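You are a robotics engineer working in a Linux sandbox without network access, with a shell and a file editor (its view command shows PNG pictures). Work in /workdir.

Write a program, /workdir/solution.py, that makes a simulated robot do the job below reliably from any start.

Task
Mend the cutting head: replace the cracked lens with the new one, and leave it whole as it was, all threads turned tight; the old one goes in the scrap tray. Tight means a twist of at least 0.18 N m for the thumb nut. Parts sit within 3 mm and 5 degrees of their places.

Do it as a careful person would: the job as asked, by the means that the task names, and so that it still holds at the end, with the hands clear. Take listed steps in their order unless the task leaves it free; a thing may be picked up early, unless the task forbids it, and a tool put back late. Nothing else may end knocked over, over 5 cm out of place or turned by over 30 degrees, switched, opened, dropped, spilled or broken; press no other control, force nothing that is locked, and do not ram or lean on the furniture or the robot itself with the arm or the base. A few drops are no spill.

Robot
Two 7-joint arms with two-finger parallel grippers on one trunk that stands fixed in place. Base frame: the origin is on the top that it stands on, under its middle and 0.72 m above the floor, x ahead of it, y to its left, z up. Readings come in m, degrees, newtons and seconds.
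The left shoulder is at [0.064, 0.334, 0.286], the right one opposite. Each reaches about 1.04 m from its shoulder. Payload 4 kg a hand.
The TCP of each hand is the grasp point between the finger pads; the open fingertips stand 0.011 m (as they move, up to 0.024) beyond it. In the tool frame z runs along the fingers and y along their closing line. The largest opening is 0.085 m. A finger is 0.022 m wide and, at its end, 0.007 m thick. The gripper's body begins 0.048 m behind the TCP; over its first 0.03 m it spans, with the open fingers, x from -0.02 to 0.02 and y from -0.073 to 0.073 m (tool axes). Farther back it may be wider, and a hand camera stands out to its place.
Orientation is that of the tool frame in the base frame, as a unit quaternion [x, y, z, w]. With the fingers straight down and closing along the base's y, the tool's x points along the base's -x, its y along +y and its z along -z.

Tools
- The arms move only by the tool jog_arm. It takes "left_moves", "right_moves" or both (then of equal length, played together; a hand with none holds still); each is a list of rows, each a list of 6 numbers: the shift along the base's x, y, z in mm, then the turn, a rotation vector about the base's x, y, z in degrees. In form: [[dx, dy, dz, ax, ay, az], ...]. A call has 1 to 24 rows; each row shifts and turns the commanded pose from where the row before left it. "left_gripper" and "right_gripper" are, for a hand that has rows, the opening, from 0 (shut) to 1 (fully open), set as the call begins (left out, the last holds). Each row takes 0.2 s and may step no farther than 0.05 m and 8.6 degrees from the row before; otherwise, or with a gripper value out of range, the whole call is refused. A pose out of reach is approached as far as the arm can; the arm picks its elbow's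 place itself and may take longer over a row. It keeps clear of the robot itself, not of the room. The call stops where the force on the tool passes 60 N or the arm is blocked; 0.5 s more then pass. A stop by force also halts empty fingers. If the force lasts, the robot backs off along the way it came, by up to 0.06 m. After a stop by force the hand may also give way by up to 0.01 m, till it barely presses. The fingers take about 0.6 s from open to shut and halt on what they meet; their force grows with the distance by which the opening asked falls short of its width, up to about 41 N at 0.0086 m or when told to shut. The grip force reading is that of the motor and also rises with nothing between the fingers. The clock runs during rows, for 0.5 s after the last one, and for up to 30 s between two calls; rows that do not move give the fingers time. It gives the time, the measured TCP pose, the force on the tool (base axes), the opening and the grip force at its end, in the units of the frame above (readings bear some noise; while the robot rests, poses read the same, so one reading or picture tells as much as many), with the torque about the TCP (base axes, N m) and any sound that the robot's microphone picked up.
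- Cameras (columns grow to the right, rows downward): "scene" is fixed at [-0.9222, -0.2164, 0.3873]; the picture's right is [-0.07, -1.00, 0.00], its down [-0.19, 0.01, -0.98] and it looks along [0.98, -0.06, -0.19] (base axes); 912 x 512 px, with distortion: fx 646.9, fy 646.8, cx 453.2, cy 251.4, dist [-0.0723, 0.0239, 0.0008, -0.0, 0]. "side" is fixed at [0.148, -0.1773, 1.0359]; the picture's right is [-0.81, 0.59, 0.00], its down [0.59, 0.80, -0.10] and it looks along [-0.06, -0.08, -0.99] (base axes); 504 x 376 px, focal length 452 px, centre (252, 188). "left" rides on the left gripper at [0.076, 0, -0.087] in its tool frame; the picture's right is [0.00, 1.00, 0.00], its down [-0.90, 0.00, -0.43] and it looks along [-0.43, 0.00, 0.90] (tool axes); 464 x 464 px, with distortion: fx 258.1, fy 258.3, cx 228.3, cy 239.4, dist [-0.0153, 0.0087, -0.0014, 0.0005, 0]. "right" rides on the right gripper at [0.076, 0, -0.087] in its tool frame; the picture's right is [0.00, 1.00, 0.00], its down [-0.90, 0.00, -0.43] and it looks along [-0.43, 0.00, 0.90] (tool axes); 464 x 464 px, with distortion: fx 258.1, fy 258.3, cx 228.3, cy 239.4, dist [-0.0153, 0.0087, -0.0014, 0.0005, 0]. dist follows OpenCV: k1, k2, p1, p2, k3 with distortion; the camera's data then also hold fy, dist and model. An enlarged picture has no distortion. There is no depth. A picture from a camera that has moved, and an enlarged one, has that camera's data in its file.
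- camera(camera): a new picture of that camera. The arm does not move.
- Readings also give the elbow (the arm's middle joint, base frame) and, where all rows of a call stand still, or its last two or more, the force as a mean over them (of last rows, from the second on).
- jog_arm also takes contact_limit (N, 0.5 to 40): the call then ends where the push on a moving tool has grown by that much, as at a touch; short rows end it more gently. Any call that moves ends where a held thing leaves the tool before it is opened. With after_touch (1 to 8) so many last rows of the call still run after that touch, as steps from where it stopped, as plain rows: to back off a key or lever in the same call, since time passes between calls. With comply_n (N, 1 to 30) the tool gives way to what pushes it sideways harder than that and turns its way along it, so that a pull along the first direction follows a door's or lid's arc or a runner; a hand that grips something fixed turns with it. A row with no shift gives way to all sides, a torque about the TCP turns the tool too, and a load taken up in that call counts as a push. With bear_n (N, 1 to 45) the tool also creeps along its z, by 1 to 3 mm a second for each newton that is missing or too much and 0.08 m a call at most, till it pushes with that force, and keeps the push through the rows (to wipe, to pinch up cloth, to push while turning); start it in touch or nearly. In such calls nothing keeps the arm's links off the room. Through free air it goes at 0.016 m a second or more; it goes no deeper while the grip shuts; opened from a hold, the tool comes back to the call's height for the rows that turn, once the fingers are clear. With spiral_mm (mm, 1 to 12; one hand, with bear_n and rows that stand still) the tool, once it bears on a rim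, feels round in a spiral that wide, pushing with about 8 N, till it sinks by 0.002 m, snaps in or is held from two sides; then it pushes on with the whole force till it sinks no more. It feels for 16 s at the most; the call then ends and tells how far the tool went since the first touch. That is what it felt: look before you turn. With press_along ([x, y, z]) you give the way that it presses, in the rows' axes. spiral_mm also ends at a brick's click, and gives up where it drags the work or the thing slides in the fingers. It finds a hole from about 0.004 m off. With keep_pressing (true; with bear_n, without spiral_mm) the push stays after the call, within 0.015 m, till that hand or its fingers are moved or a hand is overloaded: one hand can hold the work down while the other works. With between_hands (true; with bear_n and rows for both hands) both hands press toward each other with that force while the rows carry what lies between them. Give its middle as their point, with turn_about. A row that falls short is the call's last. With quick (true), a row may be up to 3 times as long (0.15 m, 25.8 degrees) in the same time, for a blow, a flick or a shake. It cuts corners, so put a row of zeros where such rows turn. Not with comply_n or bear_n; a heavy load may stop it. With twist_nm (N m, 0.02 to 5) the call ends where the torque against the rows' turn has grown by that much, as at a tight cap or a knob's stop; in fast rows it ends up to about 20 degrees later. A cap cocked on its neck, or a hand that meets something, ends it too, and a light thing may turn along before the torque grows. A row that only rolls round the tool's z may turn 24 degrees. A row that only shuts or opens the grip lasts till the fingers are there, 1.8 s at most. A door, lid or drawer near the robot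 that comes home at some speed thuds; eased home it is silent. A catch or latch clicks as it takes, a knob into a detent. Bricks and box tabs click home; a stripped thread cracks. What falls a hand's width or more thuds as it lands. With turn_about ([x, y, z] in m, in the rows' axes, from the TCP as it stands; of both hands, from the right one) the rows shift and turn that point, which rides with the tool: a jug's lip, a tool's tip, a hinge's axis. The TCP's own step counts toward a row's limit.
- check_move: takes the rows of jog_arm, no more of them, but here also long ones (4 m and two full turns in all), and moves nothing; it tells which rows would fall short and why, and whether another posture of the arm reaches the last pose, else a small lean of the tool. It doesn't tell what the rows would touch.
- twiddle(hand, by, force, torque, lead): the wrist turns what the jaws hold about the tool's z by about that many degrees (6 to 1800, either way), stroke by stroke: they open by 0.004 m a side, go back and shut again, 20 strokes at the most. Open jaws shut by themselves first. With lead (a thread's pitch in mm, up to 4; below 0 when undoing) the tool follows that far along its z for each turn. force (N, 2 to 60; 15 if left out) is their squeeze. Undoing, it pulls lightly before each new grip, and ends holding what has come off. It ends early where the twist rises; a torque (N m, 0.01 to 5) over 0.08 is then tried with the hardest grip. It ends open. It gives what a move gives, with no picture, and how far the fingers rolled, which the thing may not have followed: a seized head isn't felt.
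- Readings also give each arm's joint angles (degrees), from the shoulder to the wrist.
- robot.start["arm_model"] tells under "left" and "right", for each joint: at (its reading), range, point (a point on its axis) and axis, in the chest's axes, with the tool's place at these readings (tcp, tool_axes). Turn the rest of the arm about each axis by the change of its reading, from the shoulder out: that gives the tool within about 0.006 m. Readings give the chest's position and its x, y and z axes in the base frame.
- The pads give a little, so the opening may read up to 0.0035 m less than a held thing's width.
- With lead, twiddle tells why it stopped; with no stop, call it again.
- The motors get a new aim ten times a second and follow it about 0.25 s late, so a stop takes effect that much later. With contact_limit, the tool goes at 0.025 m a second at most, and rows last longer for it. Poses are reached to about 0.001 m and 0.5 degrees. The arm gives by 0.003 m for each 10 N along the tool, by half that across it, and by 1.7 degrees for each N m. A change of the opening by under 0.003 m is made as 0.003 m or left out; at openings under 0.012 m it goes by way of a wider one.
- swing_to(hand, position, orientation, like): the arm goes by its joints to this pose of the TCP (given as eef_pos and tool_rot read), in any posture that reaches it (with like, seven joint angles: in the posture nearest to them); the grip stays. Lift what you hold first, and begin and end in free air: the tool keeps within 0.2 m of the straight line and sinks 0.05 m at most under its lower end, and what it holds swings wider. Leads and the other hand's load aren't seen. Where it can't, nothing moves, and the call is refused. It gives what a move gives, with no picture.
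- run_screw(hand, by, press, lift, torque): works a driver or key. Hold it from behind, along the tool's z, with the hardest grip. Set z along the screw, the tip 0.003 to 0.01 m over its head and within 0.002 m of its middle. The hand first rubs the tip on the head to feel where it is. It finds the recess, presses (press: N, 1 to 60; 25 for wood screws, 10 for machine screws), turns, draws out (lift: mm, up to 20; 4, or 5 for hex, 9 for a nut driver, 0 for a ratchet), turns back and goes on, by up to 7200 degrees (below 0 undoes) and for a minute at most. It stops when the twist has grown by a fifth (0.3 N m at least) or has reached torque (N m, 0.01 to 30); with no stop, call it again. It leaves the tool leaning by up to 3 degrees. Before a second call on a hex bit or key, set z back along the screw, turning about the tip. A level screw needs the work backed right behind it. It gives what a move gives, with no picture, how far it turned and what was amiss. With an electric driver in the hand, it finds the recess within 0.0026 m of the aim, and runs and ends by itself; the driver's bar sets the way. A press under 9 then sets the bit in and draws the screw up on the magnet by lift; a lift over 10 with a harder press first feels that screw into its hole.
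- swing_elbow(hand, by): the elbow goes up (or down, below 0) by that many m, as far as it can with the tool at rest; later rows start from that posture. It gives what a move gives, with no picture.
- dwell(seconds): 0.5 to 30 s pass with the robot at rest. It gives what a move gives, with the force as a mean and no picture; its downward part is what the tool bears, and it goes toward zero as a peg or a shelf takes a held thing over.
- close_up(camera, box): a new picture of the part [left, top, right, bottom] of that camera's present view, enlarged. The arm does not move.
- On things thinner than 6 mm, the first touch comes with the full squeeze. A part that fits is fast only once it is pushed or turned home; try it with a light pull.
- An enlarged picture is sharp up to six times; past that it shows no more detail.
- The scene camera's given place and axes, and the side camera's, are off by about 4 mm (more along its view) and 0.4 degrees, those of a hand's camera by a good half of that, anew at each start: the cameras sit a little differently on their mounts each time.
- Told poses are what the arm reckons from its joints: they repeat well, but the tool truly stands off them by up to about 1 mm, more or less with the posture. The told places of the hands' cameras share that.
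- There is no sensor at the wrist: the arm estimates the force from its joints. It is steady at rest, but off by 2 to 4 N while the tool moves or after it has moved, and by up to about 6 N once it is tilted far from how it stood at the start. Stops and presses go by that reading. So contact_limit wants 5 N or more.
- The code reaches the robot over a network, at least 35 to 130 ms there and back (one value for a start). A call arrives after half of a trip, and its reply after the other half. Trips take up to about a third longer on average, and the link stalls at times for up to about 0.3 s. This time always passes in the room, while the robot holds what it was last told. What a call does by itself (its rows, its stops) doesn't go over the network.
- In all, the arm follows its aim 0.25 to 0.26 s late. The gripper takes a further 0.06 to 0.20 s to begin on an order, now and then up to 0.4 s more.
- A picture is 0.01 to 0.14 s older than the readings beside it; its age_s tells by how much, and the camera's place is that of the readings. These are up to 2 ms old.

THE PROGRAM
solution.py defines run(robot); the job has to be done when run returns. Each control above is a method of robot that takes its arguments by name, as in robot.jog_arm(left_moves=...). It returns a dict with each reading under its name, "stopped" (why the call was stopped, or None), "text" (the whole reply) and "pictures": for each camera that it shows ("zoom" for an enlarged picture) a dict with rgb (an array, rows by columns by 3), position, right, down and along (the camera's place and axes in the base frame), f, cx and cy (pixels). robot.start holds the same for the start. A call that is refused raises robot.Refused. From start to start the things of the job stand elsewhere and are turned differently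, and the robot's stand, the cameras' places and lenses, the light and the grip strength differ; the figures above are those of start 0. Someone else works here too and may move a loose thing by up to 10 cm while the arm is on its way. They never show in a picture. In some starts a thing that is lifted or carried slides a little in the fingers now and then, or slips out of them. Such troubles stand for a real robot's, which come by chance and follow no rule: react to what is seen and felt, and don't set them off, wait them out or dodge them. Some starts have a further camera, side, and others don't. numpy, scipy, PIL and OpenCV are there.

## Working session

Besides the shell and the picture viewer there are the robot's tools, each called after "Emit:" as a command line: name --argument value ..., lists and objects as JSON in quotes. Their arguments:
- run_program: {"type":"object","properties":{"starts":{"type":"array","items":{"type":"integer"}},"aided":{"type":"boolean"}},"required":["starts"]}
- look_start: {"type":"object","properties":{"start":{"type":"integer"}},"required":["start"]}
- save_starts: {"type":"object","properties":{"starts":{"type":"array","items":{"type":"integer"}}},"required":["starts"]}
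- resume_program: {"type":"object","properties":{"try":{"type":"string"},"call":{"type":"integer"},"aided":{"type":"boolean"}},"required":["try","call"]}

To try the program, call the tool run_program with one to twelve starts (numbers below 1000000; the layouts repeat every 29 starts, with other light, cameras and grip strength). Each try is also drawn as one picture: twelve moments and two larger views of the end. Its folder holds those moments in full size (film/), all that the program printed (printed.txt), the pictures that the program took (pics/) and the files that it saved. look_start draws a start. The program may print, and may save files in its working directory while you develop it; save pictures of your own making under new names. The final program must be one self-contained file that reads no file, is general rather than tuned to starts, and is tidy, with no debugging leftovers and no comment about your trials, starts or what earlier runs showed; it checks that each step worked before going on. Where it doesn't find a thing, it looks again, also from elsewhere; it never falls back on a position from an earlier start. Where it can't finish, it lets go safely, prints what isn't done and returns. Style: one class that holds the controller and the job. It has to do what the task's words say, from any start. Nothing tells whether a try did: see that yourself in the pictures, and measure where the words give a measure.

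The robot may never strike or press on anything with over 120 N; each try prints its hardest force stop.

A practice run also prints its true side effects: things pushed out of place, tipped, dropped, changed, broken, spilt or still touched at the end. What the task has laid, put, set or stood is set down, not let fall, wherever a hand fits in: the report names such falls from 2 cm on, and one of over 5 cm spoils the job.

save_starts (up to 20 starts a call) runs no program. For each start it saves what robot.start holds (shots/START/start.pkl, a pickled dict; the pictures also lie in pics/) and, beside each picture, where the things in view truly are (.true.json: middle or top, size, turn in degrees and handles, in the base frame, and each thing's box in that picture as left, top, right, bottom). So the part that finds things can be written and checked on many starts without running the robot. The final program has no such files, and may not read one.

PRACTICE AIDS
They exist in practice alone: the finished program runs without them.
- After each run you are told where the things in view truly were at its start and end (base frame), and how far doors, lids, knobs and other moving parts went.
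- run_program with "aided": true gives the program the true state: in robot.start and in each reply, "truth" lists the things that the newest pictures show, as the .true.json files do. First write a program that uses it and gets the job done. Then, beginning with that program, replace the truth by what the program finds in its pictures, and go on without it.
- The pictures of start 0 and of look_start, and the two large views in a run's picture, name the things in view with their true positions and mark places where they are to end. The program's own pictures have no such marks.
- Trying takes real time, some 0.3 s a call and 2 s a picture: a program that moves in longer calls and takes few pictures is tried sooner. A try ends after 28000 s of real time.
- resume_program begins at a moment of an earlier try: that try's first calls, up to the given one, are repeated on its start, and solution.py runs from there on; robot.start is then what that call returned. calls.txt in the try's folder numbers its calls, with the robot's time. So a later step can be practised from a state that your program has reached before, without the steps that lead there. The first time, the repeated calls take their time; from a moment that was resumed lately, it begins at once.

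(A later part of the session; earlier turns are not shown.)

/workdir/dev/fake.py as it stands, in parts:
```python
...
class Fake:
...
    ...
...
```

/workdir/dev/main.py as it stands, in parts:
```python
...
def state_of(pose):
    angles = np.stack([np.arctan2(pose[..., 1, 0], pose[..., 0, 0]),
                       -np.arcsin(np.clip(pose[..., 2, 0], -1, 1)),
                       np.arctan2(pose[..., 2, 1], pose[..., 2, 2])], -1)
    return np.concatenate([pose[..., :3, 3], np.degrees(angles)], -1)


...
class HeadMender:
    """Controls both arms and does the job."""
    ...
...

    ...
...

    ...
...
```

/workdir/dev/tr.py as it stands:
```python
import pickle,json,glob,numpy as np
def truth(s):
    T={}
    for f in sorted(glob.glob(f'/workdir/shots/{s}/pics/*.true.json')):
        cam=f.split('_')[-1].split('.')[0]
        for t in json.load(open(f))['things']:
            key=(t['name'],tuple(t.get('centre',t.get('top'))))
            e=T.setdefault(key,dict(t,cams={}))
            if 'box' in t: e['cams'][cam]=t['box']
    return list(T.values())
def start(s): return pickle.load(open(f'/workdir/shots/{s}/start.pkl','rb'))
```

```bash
        self.take_turn(min(SIDE, key=awkwardness), self.head.pose)

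    def bring(self, part, place):
        """Get a part to the head, the bench or the tray, whatever happens to it on the way."""
        for _ in range(8):
            if part.place is None:
                self.search(part)
            if part.place == place:
                return
            stop = self.approach(part, place)
            if self.pick(part):
                self.put(part, stop)
        if part.place != place:
            raise RuntimeError(f'the {part.name} would not go to the {place}')

    def approach(self, part, place):
        """Put a hand over the part, set for a grasp. Gives where that grasp can take the part:
        to the place itself, or to the bench, to be taken anew there."""
        for stop in dict.fromkeys((place, 'bench')):
            for hand in (self.hand, OTHER[self.hand]):
                if not self.can_bring(part, hand, stop):
                    continue
                at_head = 'head' in (part.place, stop)
                self.take_turn(hand, self.head.pose if at_head else part.pose)
                if at_head and self.head_measured_by != hand:
                    self.measure_head()
                for grasp, pose in itertools.islice(self.options(part, hand, stop), 6):
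                    if self.travel(self.lifted(pose, part.place) @ grasp, pose @ grasp):
                        self.grasp, part.pose = grasp, pose
                        return stop
        raise RuntimeError(f'neither hand gets at the {part.name}')

    def pick(self, part):
        """From over the part: take it and lift it clear. Tells whether it is held."""
        source = part.place
        if source != 'head' and not self.inspect(part):
            return False
        over = self.lifted(part.pose, source) @ self.grasp
        self.align(over)
        if self.lower(part.pose @ self.grasp, 0.005) > 0.003 or not self.take_hold(part):
            self.release()
            self.glide(over)
            return False
        if source == 'head' and part.is_nut:
            self.unscrew(part)
        part.place = 'hand'
        self.rise(self.lifted(part.pose, source)[2, 3] - self.held_pose()[2, 3])
        if self.still_held():
            return True
        if source == 'head':
            self.recheck_seat(part)
        return False

    def put(self, part, place):
        """Carry the held part to a place, set it down, let go and see that it is there."""
        for _ in range(4):
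            for goal in self.goals(part, self.hand, self.grasp, place)[:6]:
                if self.travel(self.lifted(goal, place) @ self.grasp, goal @ self.grasp):
                    break
            else:
                place = 'bench'
                continue
            if not self.still_held():
                return
            self.measure_grasp(part)
            if place == 'tray' and not self.tray_in_place():
                continue
            over = self.lifted(goal, place) @ self.grasp
            self.align(over)
            arrived = self.thread_on(part, goal) if place == 'head' else self.set_down(goal)
            if arrived:
                part.place, part.pose = place, goal
                if place == 'head' and part.is_nut:
                    self.screw(part)
                self.release()
            self.rise(over[2, 3] - self.aim[self.hand][2])
            if arrived and not (place == 'head' and part.is_nut):
                self.inspect(part)
            if arrived or not self.still_held():
                return
        raise RuntimeError(f'the {part.name} could not be set down')

    def set_down(self, goal):
        return self.lower(frame(z=-0.001) @ goal @ self.grasp, 0.005) < 0.004

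    def thread_on(self, part, seat):
        """Lower the held part over the studs: a plate onto its seat, a nut to the start of the thread."""
        def at(height):
            return frame(z=height - seat[2, 3]) @ seat @ self.grasp
        self.align(at(STUD_TOP + 0.004))
        if self.lower(at(THREAD_TOP - 0.002), 0.0015) > 0.0035 and self.holding():
            self.drive(np.tile(self.aim[self.hand], (3, 1)), bear_n=8, spiral_mm=4)
            self.aim[self.hand] = self.measured(self.hand)
        if not self.holding() or self.held_pose()[2, 3] > THREAD_TOP + 0.002:
            return False
        if part.is_nut:
            return True
        down = frame(*self.aim[self.hand])
        down[2, 3] = at(seat[2, 3] - 0.0015)[2, 3]
        return self.lower(down, 0.004, 12) < 0.004

    def recheck_seat(self, part):
        """A part that left the fingers over the studs may have slid back onto them."""
        part.place, part.pose = 'head', self.head.pose @ part.seat
        self.inspect(part)

    def tray_in_place(self):
        before = self.tray.pose
        if not self.inspect(self.tray):
            self.search(self.tray)
        return np.abs(carry(before, self.tray.shell) - carry(self.tray.pose, self.tray.shell)).max() < 0.004

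    # ---------------------------------------------------------------- threads

    def unscrew(self, nut):
        """Turn the gripped nut stroke by stroke till it lifts off its stud."""
        arc = self.arc(nut, self.hand, self.grasp)
        thread = (THREAD_TOP - nut.seat[2, 3]) / LEAD
        turned = 0
        for _ in range(80):
            turned += self.stroke(arc[1], LEAD)
            if turned > thread - 100 and self.comes_free():
                return
            if turned > 2 * thread:
                break
            self.regrip(nut, arc[0], min(turned, thread) * LEAD)
        raise RuntimeError(f'the {nut.name} does not come off')

    def screw(self, nut):
        """Run the gripped nut down its thread and turn it tight."""
        arc = self.arc(nut, self.hand, self.grasp)
        thread = (THREAD_TOP - nut.seat[2, 3]) / LEAD
        turned = 0
        for _ in range(80):
            turned += self.stroke(arc[0], LEAD, brisk=thread - 300 - turned, twist_nm=0.22)
            resisted = self.reading['stopped'] or self.twist() > TWIST_NEEDED
            self.regrip(nut, arc[1], max(thread - turned, 0) * LEAD)
            if resisted and self.cinch(arc[0]):
                if turned < 0.6 * thread:
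                    raise RuntimeError(f'the {nut.name} jams before it is down')
                self.tightened.append(nut.name)
                return
            if turned > 2 * thread:
                break
        raise RuntimeError(f'the {nut.name} does not get tight')

    def cinch(self, end):
        """Tighten in small steps, averaging the noisy torque readings. Tells whether the nut is tight."""
        twists = []
        while self.aim[self.hand][3] - 2 > end and len(twists) < 45:
            self.stroke(self.aim[self.hand][3] - 2)
            twists.append(self.twist())
            if len(twists) >= 7 and not 0.04 < np.mean(twists[-7:]) < TWIST_AIM:
                return np.mean(twists[-7:]) >= TWIST_AIM
        return np.mean(twists[-15:]) > TWIST_NEEDED + 0.015

    def twist(self):
        return self.reading[self.hand + '_ft_torque'][2]

    def stroke(self, yaw, lead=0.0, brisk=np.inf, **limits):
        """Turn the hand about the nut's axis toward a yaw, following the lead, and slowly once it has
        gone through the angle `brisk`. Gives the angle turned."""
        start = self.aim[self.hand]
        span = abs(yaw - start[3])
        rate = 14 if abs(state_of(self.grasp)[4]) < 1 else 8
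        fast = np.clip(brisk, 0, span)
        angles = np.sign(yaw - start[3]) * np.r_[np.arange(0, fast, rate), np.arange(fast, span, 6), span][1:]
        if not len(angles):
            return 0
        axis = (frame(*start) @ np.linalg.inv(self.grasp))[:2, 3] if rate == 8 else start[:2]
        states = state_of(frame(*axis, angles * lead, angles) @ frame(*-axis) @ frame(*start))
        states[:, 3] = start[3] + angles
        if len(states) > 1:
            short = self.first_short(states)
            states = states if short is None else states[:max(short - 1, 0)]
        if len(states):
            self.drive(states, **limits)
        return abs(self.aim[self.hand][3] - start[3])

    def regrip(self, nut, yaw, height):
        """Let go of the nut, turn back to a yaw and take it again, at a height over its seat."""
        self.grip(STROKE_OPENING)
        self.grasp = frame(z=0.029, pitch=round(state_of(self.grasp)[4] / 6) * 6) @ frame(z=PAD)
        self.stroke(yaw)
        self.resync()
        self.raise_elbow()
        x, y, z = (self.head.pose @ nut.seat)[:3, 3]
        self.align(frame(x, y, z + height, self.aim[self.hand][3]) @ self.grasp, 0.0008)
        if not self.take_hold(nut):
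            raise RuntimeError(f'the {nut.name} is not on its stud')

    def comes_free(self):
        """Pull lightly on the gripped nut; go back down if the thread still holds it."""
        force, height = self.reading[self.hand + '_force'][2], self.measured(self.hand)[2]
        start = self.aim[self.hand]
        self.drive(line(start, start + (0, 0, 0.0035, 0, 0, 0), 0.002, 8))
        pull = force - self.reading[self.hand + '_force'][2]
        if pull < 4.5 and self.measured(self.hand)[2] - height > 0.002:
            return True
        self.drive([start])
        return False

    # ---------------------------------------------------------------- choosing grasps and places

    @staticmethod
    def grasps(part):
        """Poses of the hand in the part's frame, the plainest first."""
        if part.is_nut:
            return frame(z=0.029, pitch=np.array([0, -6, 6, -12, 12])) @ frame(z=PAD)
        pitch, shift = combinations([0, -6, 6, -12, 12, -18, 18], [0, -0.012, 0.012])
        order = np.argsort(np.abs(pitch) + 700 * np.abs(shift), kind='stable')
        height = 0.0105 + 0.011 * np.sin(np.radians(np.abs(pitch)))
        return (frame(x=shift, z=height, pitch=pitch) @ frame(z=PAD))[order]

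    @staticmethod
    def lifted(pose, place):
        return frame(z=OVER_STUDS - pose[..., 2, 3] if place == 'head' else OVER_BENCH) @ pose

    def can_bring(self, part, hand, place):
        return next(self.options(part, hand, place), None) is not None

    def options(self, part, hand, place):
        """Grasps that suit the part both where it is and at the place, each with the part's pose
        turned the way in which the hand takes it."""
        heights = self.terrain(without=part)
        for grasp in self.grasps(part):
            if part.place == 'head':
                poses = self.seatings(part, hand, grasp, undo=True)
            else:
                poses = part.pose @ frame(yaw=np.arange(0, 360, 20 if part.is_nut else 180))
                poses = self.handiest(hand, poses[self.workable(hand, poses, grasp, part.place, heights)], grasp,
                                      widen(heights, 0.012))
            if len(poses) and len(self.goals(part, hand, grasp, place)):
                for pose in poses[:2]:
                    yield grasp, pose

    def goals(self, part, hand, grasp, place):
        """Poses at a place in which a part so grasped can be set down, the best first."""
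        return {'head': self.seatings, 'bench': self.parkings, 'tray': self.scrappings}[place](part, hand, grasp)

    def seatings(self, part, hand, grasp, undo=False):
        seat = self.head.pose @ part.seat
        if part.is_nut:
            low, high = self.arc(part, hand, grasp)
            yaws = np.arange(low, high - 75, 25) if undo else np.arange(high, low + 75, -25)
            return frame(*seat[:3, 3], yaws) if len(yaws) else []
        poses = seat @ frame(yaw=np.array([0, 180]))
        heights = self.terrain(without=self.head)
        return self.handiest(hand, poses[self.workable(hand, poses, grasp, 'head', heights)], grasp,
                             widen(heights, 0.012))

    def arc(self, nut, hand, grasp):
        """The widest range of yaws through which the hand can turn a nut on its stud."""
        x, y, z = (self.head.pose @ nut.seat)[:3, 3]
        yaws = self.bearing(hand, np.array([x, y])) + np.arange(-140, 141, 5)
        good = self.workable(hand, frame(x, y, z, yaws), grasp, 'head', widen(self.terrain(without=self.head), 0.005))
        runs = [list(run) for fits, run in itertools.groupby(range(len(yaws)), good.__getitem__) if fits]
        run = max(runs, key=len, default=[0])
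        return yaws[run[0]], yaws[run[-1]]

    def parkings(self, part, hand, grasp):
        """Roomy spots on the bare bench near the head. The cracked lens goes where both arms reach."""
        heights = self.terrain(without=part, whole_head=True)
        room = distance_transform_edt((heights == 0) & (widen(1 - self.bench, 0.02) == 0)) * CELL
        spots = self.ground[::5, ::5][room[::5, ::5] > part.outline[1] + 0.022]
        posts = [shoulder[:2] for shoulder in self.shoulder.values()] + [(0, 0)]
        spots = spots[(cdist(spots[:, :2], posts) > (0.18, 0.18, 0.15)).all(1)]
        index, yaws = combinations(np.arange(len(spots)), np.arange(0, 360, 30))
        poses = frame(*spots[index].T, yaws + state_of(self.head.pose)[3])
        spine = np.array([[-1], [0], [1]]) * (part.outline[0] - part.outline[1], 0, 0)
        gap = look_up(room, carry(poses, spine)).min(1) - part.outline[1]
        good = (gap > 0.022) & self.in_reach(hand, self.lifted(poses, 'bench') @ grasp, 0.02)
        good &= self.in_reach(hand, poses @ grasp, 0.02)
        cost = np.linalg.norm(poses[:, :2, 3] - self.head.pose[:2, 3], axis=1) + 4 * np.maximum(0.04 - gap, 0)
        cost += 0.0006 * np.abs(self.wrist_turn(hand, poses @ grasp))
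        if part is self.old_lens:
            away = np.linalg.norm(poses[:, :2, 3] - self.shoulder[OTHER[hand]][:2], axis=1)
            cost += 20 * np.maximum(np.abs(away - 0.48) - 0.2, 0)
        poses = poses[good][np.argsort(cost[good])[:600]]
        return poses[self.workable(hand, poses, grasp, 'bench', widen(heights, 0.01))][::4]

    def scrappings(self, part, hand, grasp):
        """Poses on the tray's floor, as level and as near its middle as the arm allows."""
        x, y, yaw, pitch, roll = combinations([0, -0.012, 0.012], [0, -0.008, 0.008], np.arange(0, 360, 15),
                                              [0, -6, 6], [0, -6, 6])
        poses = self.tray.pose @ frame(x, y, TRAY_FLOOR, yaw, pitch, roll)
        poses[:, 2, 3] += TRAY_FLOOR - carry(poses, part.shell)[..., 2].min(1)
        fingers = carry(grasp, self.hand_points[self.hand_points[:, 2] < 0])
        points = carry(np.linalg.inv(self.tray.pose) @ poses, np.vstack([part.shell, fingers]))
        gap = -outside(TRAY_INSIDE, points[..., 0], points[..., 1]).max(1)
        cost = np.hypot(pitch, roll) - 1000 * np.minimum(gap, 0.014) + 0.03 * np.abs(self.wrist_turn(hand, poses @ grasp))
        poses = poses[gap > 0.006][np.argsort(cost[gap > 0.006])]
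        return poses[self.workable(hand, poses, grasp, 'tray', self.terrain(without=part))][::2]

    def handiest(self, hand, poses, grasp, heights):
        """The poses in order: first those with room for the hand and with the wrist least turned."""
        cramped = self.clearance(poses @ grasp, self.hand_points, heights) < 0
        return poses[np.argsort(np.abs(self.wrist_turn(hand, poses @ grasp)) + 100 * cramped)]

    def workable(self, hand, poses, grasp, place, heights):
        """For which poses of a part the hand can come down to it without touching anything else."""
        low, high = poses @ grasp, self.lifted(poses, place) @ grasp
        good = self.in_reach(hand, low, 0.006) & self.in_reach(hand, high, 0.006)
        good[good] = self.clearance(low[good], self.hand_points, heights) > -0.001
        return good

    # ---------------------------------------------------------------- models of the robot and the bench

    @staticmethod
    def hand_model():
        """Points on the undersides of the fingers, the gripper's body, the camera and the wrist."""
        half = OPENING / 2
        slabs = ((0, -0.011, 0.011, half + 0.008), (0.015, -0.011, 0.011, half + 0.012),
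                 (0.036, -0.019, 0.019, half + 0.015), (0.048, -0.02, 0.02, half + 0.032),
                 (0.085, -0.025, 0.025, 0.069), (0.095, 0.04, 0.102, 0.024))
        points = [rim((0.046,) * 3, z, 0.012)[0] for z in (0.09, 0.2, WRIST)]
        for height, back, front, side in slabs:
            along = np.linspace(back, front, 2 + int((front - back) / 0.012))
            across = np.linspace(-side, side, 2 + int(side / 0.005))
            points.append(np.column_stack(combinations(along, across, height - FINGERTIP)))
        return np.vstack(points)

    def bearing(self, hand, points):
        out = points[..., :2] - self.shoulder[hand][:2]
        return np.degrees(np.arctan2(out[..., 1], out[..., 0]))

    def wrist_turn(self, hand, poses):
        """How far the last joint stands from the middle of its range."""
        return wrap(state_of(poses)[..., 3] - self.bearing(hand, poses[..., :3, 3] + WRIST * poses[..., :3, 2]))

    def in_reach(self, hand, poses, margin=0.0):
        """Whether the arm, elbow up, reaches the poses with a margin to spare."""
        out = poses[..., :3, 3] + WRIST * poses[..., :3, 2] - self.shoulder[hand]
        span, level = np.linalg.norm(out, axis=-1), np.linalg.norm(out[..., :2], axis=-1)
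        bend = np.arccos(np.clip((FOREARM ** 2 + span ** 2 - UPPER_ARM ** 2) / (2 * FOREARM * span), -1, 1))
        slope = np.arctan2(out[..., 2], level) - bend
        forearm = np.concatenate([out[..., :2] * (np.cos(slope) / level)[..., None], np.sin(slope)[..., None]], -1)
        wrist_free = (forearm * poses[..., :3, 2]).sum(-1) < 0.42
        turn_free = np.abs(self.wrist_turn(hand, poses)) < 165 - 1000 * margin
        return (span > 0.25 + 2 * margin) & (span < 0.731 - margin) & wrist_free & turn_free

    def terrain(self, without=None, whole_head=False):
        """A map of heights: clutter as the cameras saw it, and the known things by their shapes."""
        solids = []
        if self.tray.place:
            solids += [(carry(self.tray.pose, rim(outline)[0]), top)
                       for outline, top in ((TRAY, self.tray.height), (TRAY_INSIDE, TRAY_FLOOR))]
        others = [(rim((0.048,) * 3)[0] + shoulder, 1.0) for shoulder in self.shoulder.values()]
        others += [(rim((0.055,) * 3)[0], 0.12), (rim((0.06, 0.025, 0.02))[0] - (0.04, 0, 0), 1.0)]
        if without is not self.head:
            others += [(carry(self.head.pose, rim(outline)[0]), top)
                       for outline, top in (*HEAD_FOOT, (PLATE, HEAD_TOP if whole_head else STUD_TOP))]
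        for part in self.parts:
            if part is not without and (part.place in ('bench', 'tray') or part.place == 'head' and without is not self.head):
                points = carry(part.pose, part.shell)
                others.append((points, points[:, 2].max()))
        known = np.zeros(CELLS, np.float32)
        for points, top in solids + sorted(others, key=lambda solid: solid[1]):
            stamp(known, points, top)
        clutter = self.relief * self.bench
        for shoulder in self.shoulder.values():
            stamp(clutter, rim((0.075,) * 3)[0] + shoulder, 0)
        return np.maximum(clutter, widen(known, CELL))

    @staticmethod
    def clearance(poses, points, heights):
        points = carry(poses, points)
        return (points[..., 2] - look_up(heights, points)).min(-1)

    def carve(self, picture):
        """Nothing stands where the camera sees through to the bare bench."""
        green = cv2.morphologyEx(self.mask(picture, 'green'), cv2.MORPH_OPEN, np.ones((3, 3)))
        green = cv2.morphologyEx(green, cv2.MORPH_CLOSE, np.ones((3, 3)))
        cells = cv2.resize(self.ground, None, fx=1 / COARSE, fy=1 / COARSE, interpolation=cv2.INTER_AREA)
        for level in LEVELS[LEVELS < picture['position'][2] - 0.05]:
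            ray = cells + (0, 0, level) - picture['position']
            pixels = cv2.resize(project(picture, cells + (0, 0, level)), CELLS[::-1])
            steep = cv2.resize(np.linalg.norm(ray[..., :2], axis=-1) + 1.6 * ray[..., 2], CELLS[::-1]) < 0
            free = (sample(green, pixels) > 0.9) & steep
            self.relief[free] = np.minimum(self.relief[free], level)
        bare = cv2.erode((self.relief == 0).astype(np.uint8), np.ones((9, 9)))
        count, patches, stats, _ = cv2.connectedComponentsWithStats(bare)
        areas = stats[1:, cv2.CC_STAT_AREA]
        if count > 1:
            self.bench[:] = 0
            stamp(self.bench, self.ground[np.isin(patches, 1 + np.flatnonzero(areas > 0.1 * areas.max()))], 1)

    # ---------------------------------------------------------------- seeing

    def picture(self, hand, reply, key):
        self.reading.update(reply)
        picture = {name: np.array(value, float) for name, value in reply['pictures'][key].items()
                   if name in ('rgb', 'position', 'right', 'down', 'along', 'f', 'fy', 'cx', 'cy', 'dist')}
        picture.update(hand=hand, hand_axes=frame(*self.measured(hand))[:3, :3])
        picture['position'] += picture['hand_axes'] @ self.camera_error.get(hand, np.zeros(3))
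        rgb = picture['rgb'].astype(np.float32) / 255
        if hand not in self.balance:
            hue, saturation, value = cv2.split(cv2.cvtColor(rgb, cv2.COLOR_RGB2HSV))
            bench = (np.abs(hue - 152) < 26) & (saturation > 0.15) & (value > 0.15)
            if bench.mean() > 0.03:
                self.balance[hand] = (BENCH_RGB / np.median(rgb[bench], axis=0)).astype(np.float32)
        picture['rgb'] = rgb * self.balance.get(hand, 1)
        picture['hsv'] = cv2.cvtColor(cv2.GaussianBlur(picture['rgb'], (0, 0), 0.7), cv2.COLOR_RGB2HSV)
        picture['hsv'][..., 0] = (picture['hsv'][..., 0] + 30) % 360 - 30
        return picture

    def look(self, hand):
        picture = self.picture(hand, self.robot.camera(camera=hand), hand)
        self.carve(picture)
        return picture

    def zoom(self, hand, points, margin=0.012):
        """An enlarged picture that shows the points."""
        pixels, scale = self.framing(hand, frame(*self.measured(hand)), points)
        size = len(self.robot.start['pictures'][hand]['rgb'])
        half = np.clip(np.ptp(pixels, axis=0).max() / 2 + margin * scale, size / 12, size / 2)
        middle = np.clip((pixels.min(0) + pixels.max(0)) / 2, half, size - half)
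        box = [int(edge) for edge in (*(middle - half), *(middle + half))]
        return self.picture(hand, self.robot.close_up(camera=hand, box=box), 'zoom')

    def framing(self, hand, poses, points):
        """Where the hand's camera would show the points from these poses, and its pixels to the metre."""
        camera = dict(self.robot.start['pictures'][hand], position=CAMERA, right=np.array([0, -1, 0]),
                      down=np.array([-0.902, 0, 0.432]), along=np.array([-0.432, 0, -0.902]))
        points = carry(np.linalg.inv(poses), points)
        return project(camera, points), camera['f'] / np.linalg.norm(points - CAMERA, axis=-1).mean()

    def mask(self, picture, colour):
        low, high = np.array(COLOURS[colour], float).T
        mask = (cv2.inRange(picture['hsv'], low, high) > 0).astype(np.float32)
        return mask * (1 - self.mask(picture, 'green')) if colour == 'black' else mask

    def marks(self, thing):
        """What a thing looks like from above: (colour, height, region, share of it that is enough)."""
        if thing is self.head:
            return (('black', HEAD_TOP - 0.004, lambda x, y: np.hypot(x - STUD, y) < 0.011, 0.95),
                    ('black', HEAD_TOP - 0.004, lambda x, y: np.hypot(x + STUD, y) < 0.011, 0.95),
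                    ('copper', 0.09, lambda x, y: np.hypot(x, y) < 0.008, 0.8),
                    ('silver', 0.084, lambda x, y: outside(PLATE, x, y) < 0, 0.6),
                    ('green', 0, lambda x, y: np.abs(np.hypot(x, 1.3 * y) - 0.09) < 0.012, 0.4))
        height = 0.029 if thing.is_nut else thing.height / 2
        core = 0.014 if thing.outline == PLATE else 0
        return ((thing.colour, height, lambda x, y: (outside(thing.outline, x, y) < 0) & (np.hypot(x, y) >= core), 1),
                ('green', height, lambda x, y: np.abs(outside(thing.outline, x, y) - 0.008) < 0.006, 1))

    def candidates(self, thing, picture):
        """Poses on the bench at which the picture looks like the thing, the likeliest first."""
        step = 0.003
        marks = self.marks(thing)
        reach = np.arange(-1.2, 1.2, step / picture['position'][2]) * picture['position'][2]
        x, y = np.meshgrid(*(reach + middle for middle in picture['position'][:2]), indexing='ij')
        layers = [sample(self.mask(picture, colour), project(picture, np.stack([x, y, 0 * x + height], -1)))
                  for colour, height, _, _ in marks]
        u, v = np.mgrid[-35:36, -35:36] * step
        best, best_yaw = np.zeros(x.shape), np.zeros(x.shape)
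        for yaw in range(0, 180, 180 if thing.is_nut else 6):
            cos, sin = np.cos(np.radians(yaw)), np.sin(np.radians(yaw))
            score = 1
            for layer, (_, _, region, enough) in zip(layers, marks):
                kernel = region(cos * u + sin * v, cos * v - sin * u).astype(np.float32)
                score = score * np.clip(cv2.filter2D(layer, -1, kernel / kernel.sum()) / enough, 0, 1)
            best_yaw[score > best] = yaw
            best = np.maximum(best, score)
        for _ in range(3):
            at = np.unravel_index(best.argmax(), best.shape)
            if best[at] < 0.4:
                return
            yield frame(x[at], y[at], 0, best_yaw[at])
            best[np.hypot(x - x[at], y - y[at]) < thing.outline[0]] = 0

    def find(self, thing, picture):
        """Look for a thing in a picture, and make sure of it in an enlarged one."""
        for pose in self.candidates(thing, picture):
            if any(other is not thing and other.colour == thing.colour and other.place in ('bench', 'tray')
                   and np.linalg.norm(other.pose[:2, 3] - pose[:2, 3]) < 0.02 for other in self.parts):
                continue
            close = self.zoom(picture['hand'], carry(pose, thing.shell))
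            pose, quality = self.fit(thing, close, pose, (0.005, 0.005, 0, 5, 0, 0))
            if quality > 0.5 and (thing.colour != 'gold' or self.cracked(close, pose) == (thing is self.old_lens)):
                thing.pose, thing.place = pose, 'bench'
                for outline in [foot for foot, _ in HEAD_FOOT] if thing is self.head else [thing.outline]:
                    stamp(self.relief, carry(pose, rim(np.add(outline, 0.012))[0]), 0)
                return True
        return False

    def search(self, thing):
        """Find a thing that is not where it was: look from here, then from all round."""
        last = thing.pose[:3, 3] * (1, 1, 0)
        thing.place = None
        if self.find(thing, self.look(self.hand)):
            return
        for height, ahead in ((0.2, 0.06), (0.33, 0.08)):
            for view in self.views(last, height, ahead, 0.04):
                if self.travel(view) and self.find(thing, self.look(self.hand)):
                    return
        for number in range(len(STATIONS)):
            if self.travel(self.station(self.hand, number)) and self.find(thing, self.look(self.hand)):
                return
        raise RuntimeError(f'the {thing.name} is nowhere to be seen')

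    def views(self, point, height, ahead, spacing):
        """Up to three poses of the hand, turned far apart, that show a point ahead of the fingers."""
        shifts = spacing * np.arange(-4, 5)
        x, y, yaw = combinations(shifts, shifts, self.bearing(self.hand, point) + np.arange(-135, 136, 15))
        poses = frame(point[0] + x, point[1] + y, height, yaw)
        off = np.linalg.norm(carry(np.linalg.inv(poses), [point])[:, 0, :2] - (ahead, 0), axis=1)
        good = self.in_reach(self.hand, poses, 0.006) & (off < 4 * spacing)
        good[good] = self.clearance(poses[good], self.moving_points(), widen(self.terrain(), 0.02)) > 0.01
        if not good.any():
            return []
        low, high = yaw[good].min(), yaw[good].max()
        middle, spread = (low + high) / 2, min((high - low) / 2, 80)
        return [poses[good][np.argmin(np.abs(yaw[good] - middle - turn) + 12 * off[good] / spacing)]
                for turn in (spread, 0, -spread)]

    def inspect(self, thing):
        """Check in an enlarged picture that a thing lies where it should, and note just where."""
        picture = self.zoom(self.hand, carry(thing.pose, thing.shell))
        lift = 0.003 if thing.outline == PLATE and (thing.place == 'head' or self.hand not in self.camera_error) else 0
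        pose, quality = self.fit(thing, picture, thing.pose, (0.005, 0.005, lift, 0 if thing.is_nut else 5, 0, 0))
        if quality < (0.3 if thing is self.tray else 0.5):
            thing.place = None
        elif thing.place != 'head':
            thing.pose = frame(z=thing.pose[2, 3] - pose[2, 3]) @ pose
        elif np.linalg.norm(pose[:3, 3] - thing.pose[:3, 3]) > 0.003:
            raise RuntimeError(f'the {thing.name} does not sit in its place')
        return thing.place is not None

    def measure_head(self):
        """Look at the head's top plate from three sides. That gives its pose as this arm reckons it,
        and how far the camera sits off its told place."""
        plate = [part for part in self.parts if part.place == 'head' and not part.is_nut][-1]
        error = self.camera_error.get(self.hand, np.zeros(3))
        rows, seen, yaws = [], [], []
        for view in self.views(plate.pose[:3, 3], 0.175, 0.02, 0.015):
            if self.travel(view):
                self.look(self.hand)
                picture = self.zoom(self.hand, carry(plate.pose, plate.shell))
                pose, quality = self.fit(self.head if plate is self.covers[-1] else plate, picture,
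                                         self.head.pose if plate is self.covers[-1] else plate.pose,
                                         (0.005, 0.005, 0.005, 4, 0, 0))
                if quality > 0.45:
                    rows.append(np.c_[np.eye(3)[:, :2], -picture['hand_axes']])
                    seen.append(pose[:3, 3] - (0, 0, 0 if plate is self.covers[-1] else plate.seat[2, 3]))
                    yaws.append(state_of(np.linalg.inv(self.head.pose) @ pose)[3])
        if len(rows) < 2:
            raise RuntimeError('the head could not be measured')
        rows.append(0.1 * np.eye(5)[2:])
        answer = np.linalg.lstsq(np.vstack(rows), np.concatenate(seen + [np.zeros(3)]), rcond=None)[0]
        self.camera_error[self.hand] = error + answer[2:]
        self.head.pose = frame(*answer[:2], 0, state_of(self.head.pose)[3] + np.median(yaws))
        self.head_measured_by = self.hand
        for part in self.parts:
            if part.place == 'head':
                part.pose = self.head.pose @ part.seat

    def measure_grasp(self, part):
        """See how the part really lies between the fingers; it may have slid."""
        hand = frame(*self.measured(self.hand))
        expected = hand @ np.linalg.inv(self.grasp)
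        picture = self.zoom(self.hand, carry(expected, part.shell))
        yaw = 0 if part.is_nut else 1
        pose, quality = self.fit(part, picture, expected, (0.003, 0.001, 0.0003, yaw, 0, 0))
        for x, z, pitch in zip(*combinations([0, -0.006, 0.006], [0, -0.005], [0, -10, 10])):
            if quality > 0.7:
                break
            slid = self.fit(part, picture, expected @ frame(x, 0, z, 0, pitch), (0.005, 0.001, 0.005, yaw, 8, 0))
            if slid[1] > quality + 0.08:
                pose, quality = slid
        if quality > 0.35:
            self.grasp = np.linalg.inv(pose) @ hand

    def cracked(self, picture, pose):
        """The cracked glass is dark against its mount; the new one is bright."""
        def brightness(*radii):
            points = np.stack([rim((radius,) * 3, self.old_lens.height, radius / 6)[0] for radius in radii])
            return np.median(sample(picture['rgb'], project(picture, carry(pose, points)))[..., 0])
        return brightness(0.003, 0.005) < 0.72 * brightness(0.0155, 0.0165)

    def contour(self, thing, pose, picture):
        """The edges by which a thing is measured, with their normals, in its own frame, and the image
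        that shows them: a plate's top face and holes, or the silhouette of a nut or the tray."""
        if thing.outline == PLATE:
            edges = [rim(PLATE, thing.height)]
            if thing is not self.head and thing.place != 'head':
                points, normals = rim(HOLE, thing.height, 0.0012)
                edges += [(points + (x, 0, 0), -normals) for x in (STUD, -STUD)]
            return *map(np.vstack, zip(*edges)), picture['rgb']
        eye = carry(np.linalg.inv(pose), [picture['position']])[0]
        points, normals = rim(thing.outline, thing.height, 0.0015 if thing.is_nut else 0.005)
        near = ((eye - points) * normals).sum(1) > 0
        points[near, 2] = 0.023 if thing.is_nut else 0
        if thing.is_nut:
            foot, outward = rim(SHANK, 0, 0.001)
            beside_knob = np.linalg.norm((foot + (eye - foot) * 0.023 / eye[2])[:, :2], axis=1) > KNOB[0]
            shown = beside_knob & (((eye - foot) * outward).sum(1) > 0)
            keep = ~(near & shown.any() & (np.abs(np.cross(points, eye)[:, 2]) < SHANK[0] * np.linalg.norm(eye[:2])))
            points, normals = np.vstack([points[keep], foot[shown]]), np.vstack([normals[keep], outward[shown]])
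        return points, normals, cv2.GaussianBlur(self.mask(picture, thing.colour), (0, 0), 1.5)

    def fit(self, thing, picture, guess, freedom):
        """Move a thing's contour onto the edges in a picture. `freedom` tells how far each of its
        six coordinates may be off. Gives the pose and the share of the contour that lies on edges."""
        points, normals, image = self.contour(thing, guess, picture)
        scale = picture['f'] / np.linalg.norm(carry(guess, points).mean(0) - picture['position'])
        free = np.diag(freedom)[np.flatnonzero(freedom)]
        change = np.zeros(len(free))

        def pixels(change, offset=0):
            return project(picture, carry(guess @ frame(*change @ free), points + offset))

        def misses(change):
            return ((pixels(change) - edges) * across).sum(1)[found] / scale

        for reach in (0.007, 0.004, 0.002, 0.001):
            along = pixels(change, 1e-4 * np.cross((0, 0, 1), normals)) - pixels(change)
            along /= np.linalg.norm(along, axis=1, keepdims=True) + 1e-12
            across = along[:, ::-1] * (-1, 1)
            edges, found = self.edges(image, pixels(change), along, across, max(4.0, reach * scale))
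            change = least_squares(lambda change: np.r_[misses(change) * 5 / reach, 0.3 * change], change,
                                   loss='cauchy', max_nfev=12).x
        tolerance = max(0.0003 if thing.outline == PLATE else 0.0006, 1.5 / scale) * (2 if thing is self.tray else 1)
        return guess @ frame(*change @ free), (np.abs(misses(change)) < tolerance).sum() / len(points)

    @staticmethod
    def edges(image, pixels, along, across, reach):
        """From inside each contour point outward: the first strong change of colour, and whether there is one."""
        steps = np.arange(-reach, reach + 0.01, 0.5)
        probes = pixels[:, None] + steps[:, None] * across[:, None]
        profile = sum(sample(image, probes + k * along[:, None], cv2.BORDER_REPLICATE) for k in (-1, 0, 1)) / 3
        slope = np.linalg.norm(gaussian_filter1d(np.atleast_3d(profile), 1.6, axis=1, order=1, mode='nearest'), axis=2)
        before, here, after = slope[:, :-2], slope[:, 1:-1], slope[:, 2:]
        peaks = (here >= before) & (here > after) & (here > np.maximum(0.016, 0.45 * slope.max(1, keepdims=True)))
        first = np.arange(len(pixels)), peaks.argmax(1)
        curve = np.minimum(before[first] - 2 * here[first] + after[first], -1e-9)
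        offset = steps[first[1] + 1] + np.clip(0.25 * (before[first] - after[first]) / curve, -0.5, 0.5)
        return pixels + offset[:, None] * across, peaks.any(1)

    # ---------------------------------------------------------------- gripping

    def grip(self, opening):
        self.drive([self.aim[self.hand]], **{self.hand + '_gripper': opening / FULL_OPENING})

    def take_hold(self, part):
        self.grip(0)
        self.held = part
        return self.holding()

    def release(self):
        self.grip(OPENING)
        self.held = None

    def holding(self):
        return abs(self.reading[self.hand + '_width'] + 0.001 - 2 * self.held.outline[1]) < 0.004

    def still_held(self):
        """Tells whether the part is still in the fingers; if not, it is noted as lost near the hand."""
        if self.held and not self.holding():
            self.held.place, self.held.pose = None, self.held_pose()
            self.release()
        return self.held is not None

    def held_pose(self):
        return frame(*self.measured(self.hand)) @ np.linalg.inv(self.grasp)

    def moving_points(self):
        if self.held is None:
            return self.hand_points
        return np.vstack([self.hand_points, carry(np.linalg.inv(self.grasp), self.held.shell)])

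    # ---------------------------------------------------------------- moving

    def measured(self, hand):
        """The hand's state, its yaw counted the way in which the last joint is wound."""
        pose = frame(*self.reading[hand + '_eef_pos'])
        pose[:3, :3] = Rotation.from_quat(self.reading[hand + '_tool_rot']).as_matrix() * (1, -1, -1)
        state = state_of(pose)
        wound = self.bearing(hand, state) - SIDE[hand] * self.reading[hand + '_joint angles'][6]
        state[3] = wound + wrap(state[3] - wound)
        return state

    def unwound(self, pose):
        """The state of a pose, with the yaw that the working hand can turn to."""
        state = state_of(pose)
        state[3] = self.bearing(self.hand, pose[:3, 3] + WRIST * pose[:3, 2]) + self.wrist_turn(self.hand, pose)
        return state

    @staticmethod
    def station(hand, number):
        x, y, yaw = STATIONS[number]
        return frame(x, SIDE[hand] * y, STATION_HEIGHT, SIDE[hand] * yaw)

    def rows(self, hand, states):
        poses = frame(*np.vstack([self.aim[hand], states]).T)
        turns = Rotation.from_matrix(poses[1:, :3, :3] @ np.swapaxes(poses[:-1, :3, :3], 1, 2))
        return np.c_[1000 * np.diff(poses[:, :3, 3], axis=0), turns.as_rotvec(degrees=True)].tolist()

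    def move_both(self, goals):
        count = max(len(line(self.aim[hand], goal, 0.03, 8.4)) for hand, goal in goals.items())
        paths = {hand: self.rows(hand, np.linspace(self.aim[hand], goal, count + 1)[1:]) for hand, goal in goals.items()}
        for first in range(0, count, 24):
            moves = {hand + '_moves': rows[first:first + 24] for hand, rows in paths.items()}
            self.reading.update(self.robot.jog_arm(**moves))
            if self.reading['stopped']:
                raise RuntimeError('an arm was stopped while looking round')
        self.aim = {hand: self.measured(hand) for hand in SIDE}

    def drive(self, states, **options):
        """Send the working hand through the states, one row each. Tells whether it was not stopped."""
        hand = self.hand
        for first in range(0, len(states), 24):
            part = np.array(states[first:first + 24])
            self.reading.update(self.robot.jog_arm(**{hand + '_moves': self.rows(hand, part)}, **options))
            if 'out of reach' in self.reading['text']:
                self.aim[hand] = self.measured(hand)
                return False
            if self.reading['stopped']:
                way = np.vstack([np.linspace(a, b, 20) for a, b in zip([self.aim[hand], *part], part)])
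                self.aim[hand] = way[np.linalg.norm((way - self.measured(hand)) * np.repeat((1000, 1), 3), axis=1).argmin()]
                return False
            self.aim[hand] = part[-1]
        return True

    def resync(self):
        """In free air: draw the reckoned aim toward where the hand really stands."""
        self.aim[self.hand] = self.aim[self.hand] + 0.7 * (self.measured(self.hand) - self.aim[self.hand])

    def glide(self, pose):
        self.drive(line(self.aim[self.hand], self.unwound(pose), 0.012, 6))
        self.resync()

    def rise(self, height):
        start = self.aim[self.hand]
        self.drive(line(start, start + (0, 0, height, 0, 0, 0), 0.008, 6))
        self.resync()

    def align(self, pose, tolerance=0.0004):
        for _ in range(3):
            error = np.abs(self.measured(self.hand) - self.unwound(pose))
            if np.hypot(*error[:2]) < tolerance and error[2] < 0.0012 and error[3:].max() < 1500 * tolerance:
                return
            self.glide(pose)

    def lower(self, pose, step, force=7):
        """Go down to a pose, but stop at a touch. Gives the height that is left."""
        goal = self.unwound(pose)
        unloaded = self.reading[self.hand + '_force'][2]
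        for _ in range(3):
            if self.drive(line(self.aim[self.hand], goal, step, 6), contact_limit=force):
                break
            if self.reading[self.hand + '_force'][2] - unloaded > force - 2 or self.held and not self.holding():
                break
        return self.measured(self.hand)[2] - goal[2]

    def first_short(self, states):
        """The first of the states that the robot says it would not reach, or None."""
        text = self.robot.check_move(**{self.hand + '_moves': self.rows(self.hand, states[:24])})['text']
        if 'fall short' not in text:
            return None
        return int(re.search(r'fall short\D*(\d+)', text).group(1)) - 1

    def travel(self, goal, then=None):
        """Go to a pose by up to three straight legs that keep clear of everything, provided that the
        pose `then` is in reach from there. Tells whether there was such a way."""
        self.raise_elbow()
        start, end = self.aim[self.hand], self.unwound(goal)
        places = [middle + shift for middle in (start[:2], end[:2], (start[:2] + end[:2]) / 2)
                  for shift in ((0, 0), *rim((0.07,) * 3, spacing=1)[0][:, :2])]
        nodes = np.array([start, end] + [(*place, z, *turn) for place in places for turn in (start[3:], end[3:])
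                                         for z in (max(start[2], end[2]), 0.2, 0.345)])
        costs = cdist(*[nodes * np.repeat((1, 0.001), 3)] * 2) + 0.03 * (1 - np.eye(len(nodes)))
        weighed = np.eye(len(nodes), dtype=bool)
        points, tight = self.moving_points(), self.terrain()
        roomy = np.maximum(widen(tight, 0.012), widen(tight * (tight > 0.13) * (tight < 1), 0.035)) + 0.008
        refusals = 0
        while refusals < 5 and weighed.sum() < 2500:
            totals = costs[0][:, None] + costs + costs[:, 1]
            route = (0, *np.unravel_index(totals.argmin(), totals.shape), 1)
            legs = [leg for leg in zip(route, route[1:]) if leg[0] != leg[1]]
            if np.isinf(totals.min()):
                break
            leg = next((leg for leg in legs if not weighed[leg]), None)
            if leg:
                costs[leg] += self.toll(*nodes[list(leg)], points, tight, roomy)
                weighed[leg] = True
                continue
            checks = [np.linspace(*nodes[list(leg)], 7)[1:] for leg in legs]
            short = self.first_short(np.vstack(checks + ([] if then is None else [self.unwound(then)])))
            if short is None:
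                return self.follow([nodes[leg[1]] for leg in legs])
            if short >= 6 * len(legs):
                break
            costs[legs[short // 6]] = np.inf
            refusals += 1
        return False

    def toll(self, start, end, points, tight, roomy):
        """What a leg costs beyond its length: a little where it is cramped, all where it is blocked."""
        poses = frame(*line(start, end, 0.012, 6).T)
        if not self.in_reach(self.hand, poses).all():
            return np.inf
        if np.allclose(start[[0, 1, 3]], end[[0, 1, 3]]) and end[2] > start[2]:
            return 0
        cramped = poses[self.clearance(poses, points, roomy) < 0]
        return np.inf if (self.clearance(cramped, points, tight) < 0.003).any() else 0.04 * len(cramped)

    def follow(self, corners):
        states = []
        for start, end in zip([self.aim[self.hand], *corners], corners):
            states += [*line(start, end, 0.02 if self.held else 0.03, 8), end]
        if not self.drive(states[:-1]) and self.reading['stopped'] and (self.held is None or self.holding()):
            raise RuntimeError('the arm met something on its way')
        self.resync()
        return True

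    def raise_elbow(self):
        """The elbow sinks sideways as the hand rolls to and fro; bring it back up."""
        if abs(self.reading[self.hand + '_joint angles'][2]) > 55:
            self.reading.update(self.robot.swing_elbow(hand=self.hand, by=0.2))

    def take_turn(self, hand, work):
        """Make this hand the working one. The other arm folds back, leaning away from the work."""
        idle = OTHER[hand]
        facing = np.clip(-SIDE[idle] * self.bearing(idle, work[:3, 3]), -25, 40)
        near = np.linalg.norm(work[:2, 3] - self.shoulder[idle][:2]) < 0.18
        if hand == self.hand and not (near and abs(facing - self.folded[idle]) > 10):
            return
        if self.hand and not self.travel(self.station(self.hand, 0)):
            raise RuntimeError('the arm finds no way back')
        joints = (FOLDED + (facing, 0, 0, 0, 0, 0, 0)).tolist()
        self.swing(idle, self.forward(idle, joints), joints)
        self.folded[idle] = facing
        if self.folded.pop(hand, None) is not None:
            self.swing(hand, self.station(hand, 0), self.rest[hand])
        self.hand = hand
        self.grip(OPENING)

    def swing(self, hand, pose, joints):
        orientation = Rotation.from_matrix(pose[:3, :3] * (1, -1, -1)).as_quat()
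        self.reading.update(self.robot.swing_to(hand=hand, position=pose[:3, 3].tolist(),
                                                orientation=orientation.tolist(), like=list(joints)))
        self.aim[hand] = self.measured(hand)
        if self.reading['stopped']:
            raise RuntimeError(f'the {hand} arm was stopped in its swing')

    def forward(self, hand, joints):
        """The hand's pose at these joint angles."""
        model = self.robot.start['arm_model'][hand]
        pose = frame(*self.chest)
        for angle, rest, point, axis in zip(joints, model['at'], np.array(model['point']), np.array(model['axis'])):
            turn = np.eye(4)
            turn[:3, :3] = Rotation.from_rotvec(axis * (angle - rest), degrees=True).as_matrix()
            pose = pose @ frame(*point) @ turn @ frame(*-point)
        tool = frame(*model['tcp'])
        tool[:3, :3] = np.transpose(model['tool_axes']) * (1, -1, -1)
        return pose @ tool


def run(robot):
    HeadMender(robot).mend()
E
cat > fake.py <<'E'
import numpy as np, cv2, json, glob, pickle, time, sys
import main as M
from vis import load
from tr import truth,start
from scipy.spatial.transform import Rotation
np.set_printoptions(precision=3,suppress=True,linewidth=200)
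class Fake:
    """serves stored wide pictures; zooms are crops"""
    Refused=KeyError
    def __init__(s,L): s.start=start(L); s.cur={}
    def set(s,hand,f): s.cur[hand]=load(f)
    def base(s,hand):
        p=s.cur[hand]; y=p['right']; z=0.902*p['along']-0.432*p['down']; x=np.cross(y,z); R=np.c_[x,y,z]
        return {hand+'_eef_pos':p['position']-R@[.076,0,-.087],hand+'_tool_rot':Rotation.from_matrix(R).as_quat(),hand+'_joint angles':[0]*7}
    def camera(s,camera): return dict(s.base(camera),pictures={camera:s.cur[camera]})
    def close_up(s,camera,box):
        p=dict(s.cur[camera]); k=464/(box[2]-box[0])
        p['rgb']=cv2.warpAffine(p['rgb'],np.array([[k,0,-k*box[0]],[0,k,-k*box[1]]]),(464,464),flags=cv2.INTER_CUBIC)
        p['f']*=k;p['fy']*=k;p['cx']=(p['cx']-box[0])*k;p['cy']=(p['cy']-box[1])*k
        return dict(s.base(camera),pictures={'zoom':p})
E
cat > t3.py <<'E'
from fake import *
of=M.HeadMender.fit
Q=[]
def fit(s,*a):
    r=of(s,*a); Q.append(round(r[1],2)); return r
M.HeadMender.fit=fit
sets=[(int(d.split('start')[1])%29,sorted(glob.glob(d+'/pics/00[45]_*.png'))) for d in sorted(glob.glob('../runs/010_*'))]
for L,fs in sets:
    r=Fake(L); m=M.HeadMender(r); T={t['name']:t for t in truth(L)}
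    for f in fs:
        hand=f.split('_')[-1][:-4]; r.set(hand,f); t0=time.time(); p=m.look(hand); out=[]
        for th,n in((m.head,'nozzle block'),(m.new_lens,'new lens'),(m.tray,'scrap tray')):
            Q.clear(); ok=m.find(th,p)
            e=''
            if ok and n in T: s=M.state_of(th.pose); e=((s[:2]-T[n]['centre'][:2])*1000).round(1),round((s[3]-T[n]['yaw']+90)%180-90,1)
            out.append('%s %s %s %s'%(n[:6],'OK' if ok else '--',[float(q) for q in Q],'%s %s'%e if e else ''))
        print(L,hand,' | '.join(out),round(time.time()-t0,1))
for h in('left','right'):
  for f in(-25,25,40): print(h,f,M.state_of(m.forward(h,M.FOLDED+[f,0,0,0,0,0,0])))
E
python3 t3.py
```

```text
0 left nozzle -- []  | new le OK [0.71] [6.8 4.1] 0.0 | scrap  -- []  3.0
0 right nozzle OK [0.7] [-1.2  1.9] -0.1 | new le OK [0.85] [0.2 1.9] -0.3 | scrap  -- [0.0, 0.01]  3.1
1 left nozzle OK [0.72] [-0.3  3.5] 0.2 | new le OK [0.89] [-0.9  4.3] -0.2 | scrap  -- []  3.0
1 right nozzle -- []  | new le -- []  | scrap  -- []  2.8
3 left nozzle -- []  | new le OK [0.86] [4.2 2.6] -0.2 | scrap  -- []  2.8
3 right nozzle -- [0.45]  | new le OK [0.65] [-3.3 -0.1] -0.5 | scrap  -- [0.39, 0.16]  3.1
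4 left nozzle OK [0.62] [1.7 0.9] 0.2 | new le OK [0.8] [3.5 2.4] 0.5 | scrap  OK [0.89] [1.2 0.7] 0.4 3.1
4 right nozzle -- []  | new le OK [0.8] [1.3 1.3] -0.0 | scrap  -- []  2.8
8 left nozzle OK [0.61] [0.7 0.3] 0.3 | new le OK [0.51] [1.1 0.5] 0.7 | scrap  OK [0.58] [ 0.2 -0.1] 0.3 2.9
8 right nozzle -- []  | new le OK [0.79] [-0.8 -0.2] 0.6 | scrap  -- []  3.0
10 left nozzle -- []  | new le -- []  | scrap  -- []  3.0
10 right nozzle -- [0.4]  | new le -- [0.44]  | scrap  OK [0.89] [-0.9 -0.1] 0.3 3.1
11 left nozzle -- []  | new le OK [0.69] [-1.4 -1.2] 0.2 | scrap  -- []  3.0
11 right nozzle -- [0.44]  | new le OK [0.71] [ 4.3 -2.4] 0.2 | scrap  OK [0.91] [2.9 1. ] 0.6 3.0
12 left nozzle -- []  | new le OK [0.62] [-7.9 -2.3] -0.0 | scrap  -- []  3.1
12 right nozzle -- [0.42]  | new le OK [0.59] [3.2 0.2] 0.2 | scrap  -- [0.19, 0.16]  3.1
17 left nozzle -- []  | new le -- []  | scrap  -- []  2.8
17 right nozzle OK [0.64] [-1.4  1. ] 0.3 | new le OK [0.81] [-0.5  0.7] 0.7 | scrap  -- [0.21, 0.01]  2.9
20 left nozzle -- [0.21]  | new le -- [0.28]  | scrap  -- [0.0, 0.14]  3.2
20 right nozzle -- []  | new le -- []  | scrap  -- []  2.9
24 left nozzle -- []  | new le OK [0.69] [-0.4 -0.3] -0.7 | scrap  -- []  2.9
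24 right nozzle OK [0.78] [2.8 2.1] 0.1 | new le -- [0.38]  | scrap  -- [0.19, 0.07]  2.9
28 left nozzle OK [0.54] [-2.7 -0.4] -0.0 | new le OK [0.84] [-3.2 -0. ] -0.6 | scrap  -- []  3.0
28 right nozzle -- []  | new le -- []  | scrap  -- []  2.9
left -25 [ -0.307   0.502   0.317 133.344   0.304  -0.662]
left 25 [-0.044  0.722  0.317 83.344  0.304 -0.662]
left 40 [ 0.061  0.736  0.317 68.344  0.304 -0.662]
right -25 [  -0.307   -0.502    0.317 -133.346    0.306    0.661]
right 25 [ -0.044  -0.722   0.317 -83.346   0.306   0.661]
right 40 [  0.061  -0.736   0.317 -68.346   0.306   0.661]
```

```bash
cd /workdir/dev; cat > masks.py <<'E'
from fake import *
def paint(m,p):
    o=np.full(p['rgb'].shape,128,np.uint8)
    for c,v in dict(green=(0,200,0),gold=(255,255,0),red=(255,0,0),blue=(0,0,255),copper=(255,128,0),silver=(255,255,255),black=(0,0,0)).items(): o[m.mask(p,c)>0]=v
    return np.vstack([(p['rgb'].clip(0,1)*255).astype(np.uint8),o])[:,:,::-1]
if __name__=='__main__':
  ims=[]
  for f in sys.argv[1:]:
    r=Fake(0); m=M.HeadMender(r); r.set('left',f); p=m.look('left'); ims.append(paint(m,p))
    print([M.state_of(c)[[0,1,3]] for c in m.candidates(m.tray,p)])
  cv2.imwrite('a.png',np.hstack(ims))
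E
python3 masks.py ../runs/010_start29/pics/005_right.png ../runs/010_start49/pics/004_left.png ../runs/010_start46/pics/005_right.png ../runs/010_start53/pics/005_right.png
```

```text
[array([ 0.317, -0.441, 12.   ]), array([ 0.287, -0.372, 30.   ])]
[array([  0.32 ,   0.558, 174.   ]), array([0.317, 0.483, 0.   ])]
[array([ 0.25 , -0.464, 36.   ]), array([ 0.295, -0.524, 42.   ])]
[array([ 0.247, -0.448, 24.   ]), array([ 0.286, -0.514, 42.   ])]
```

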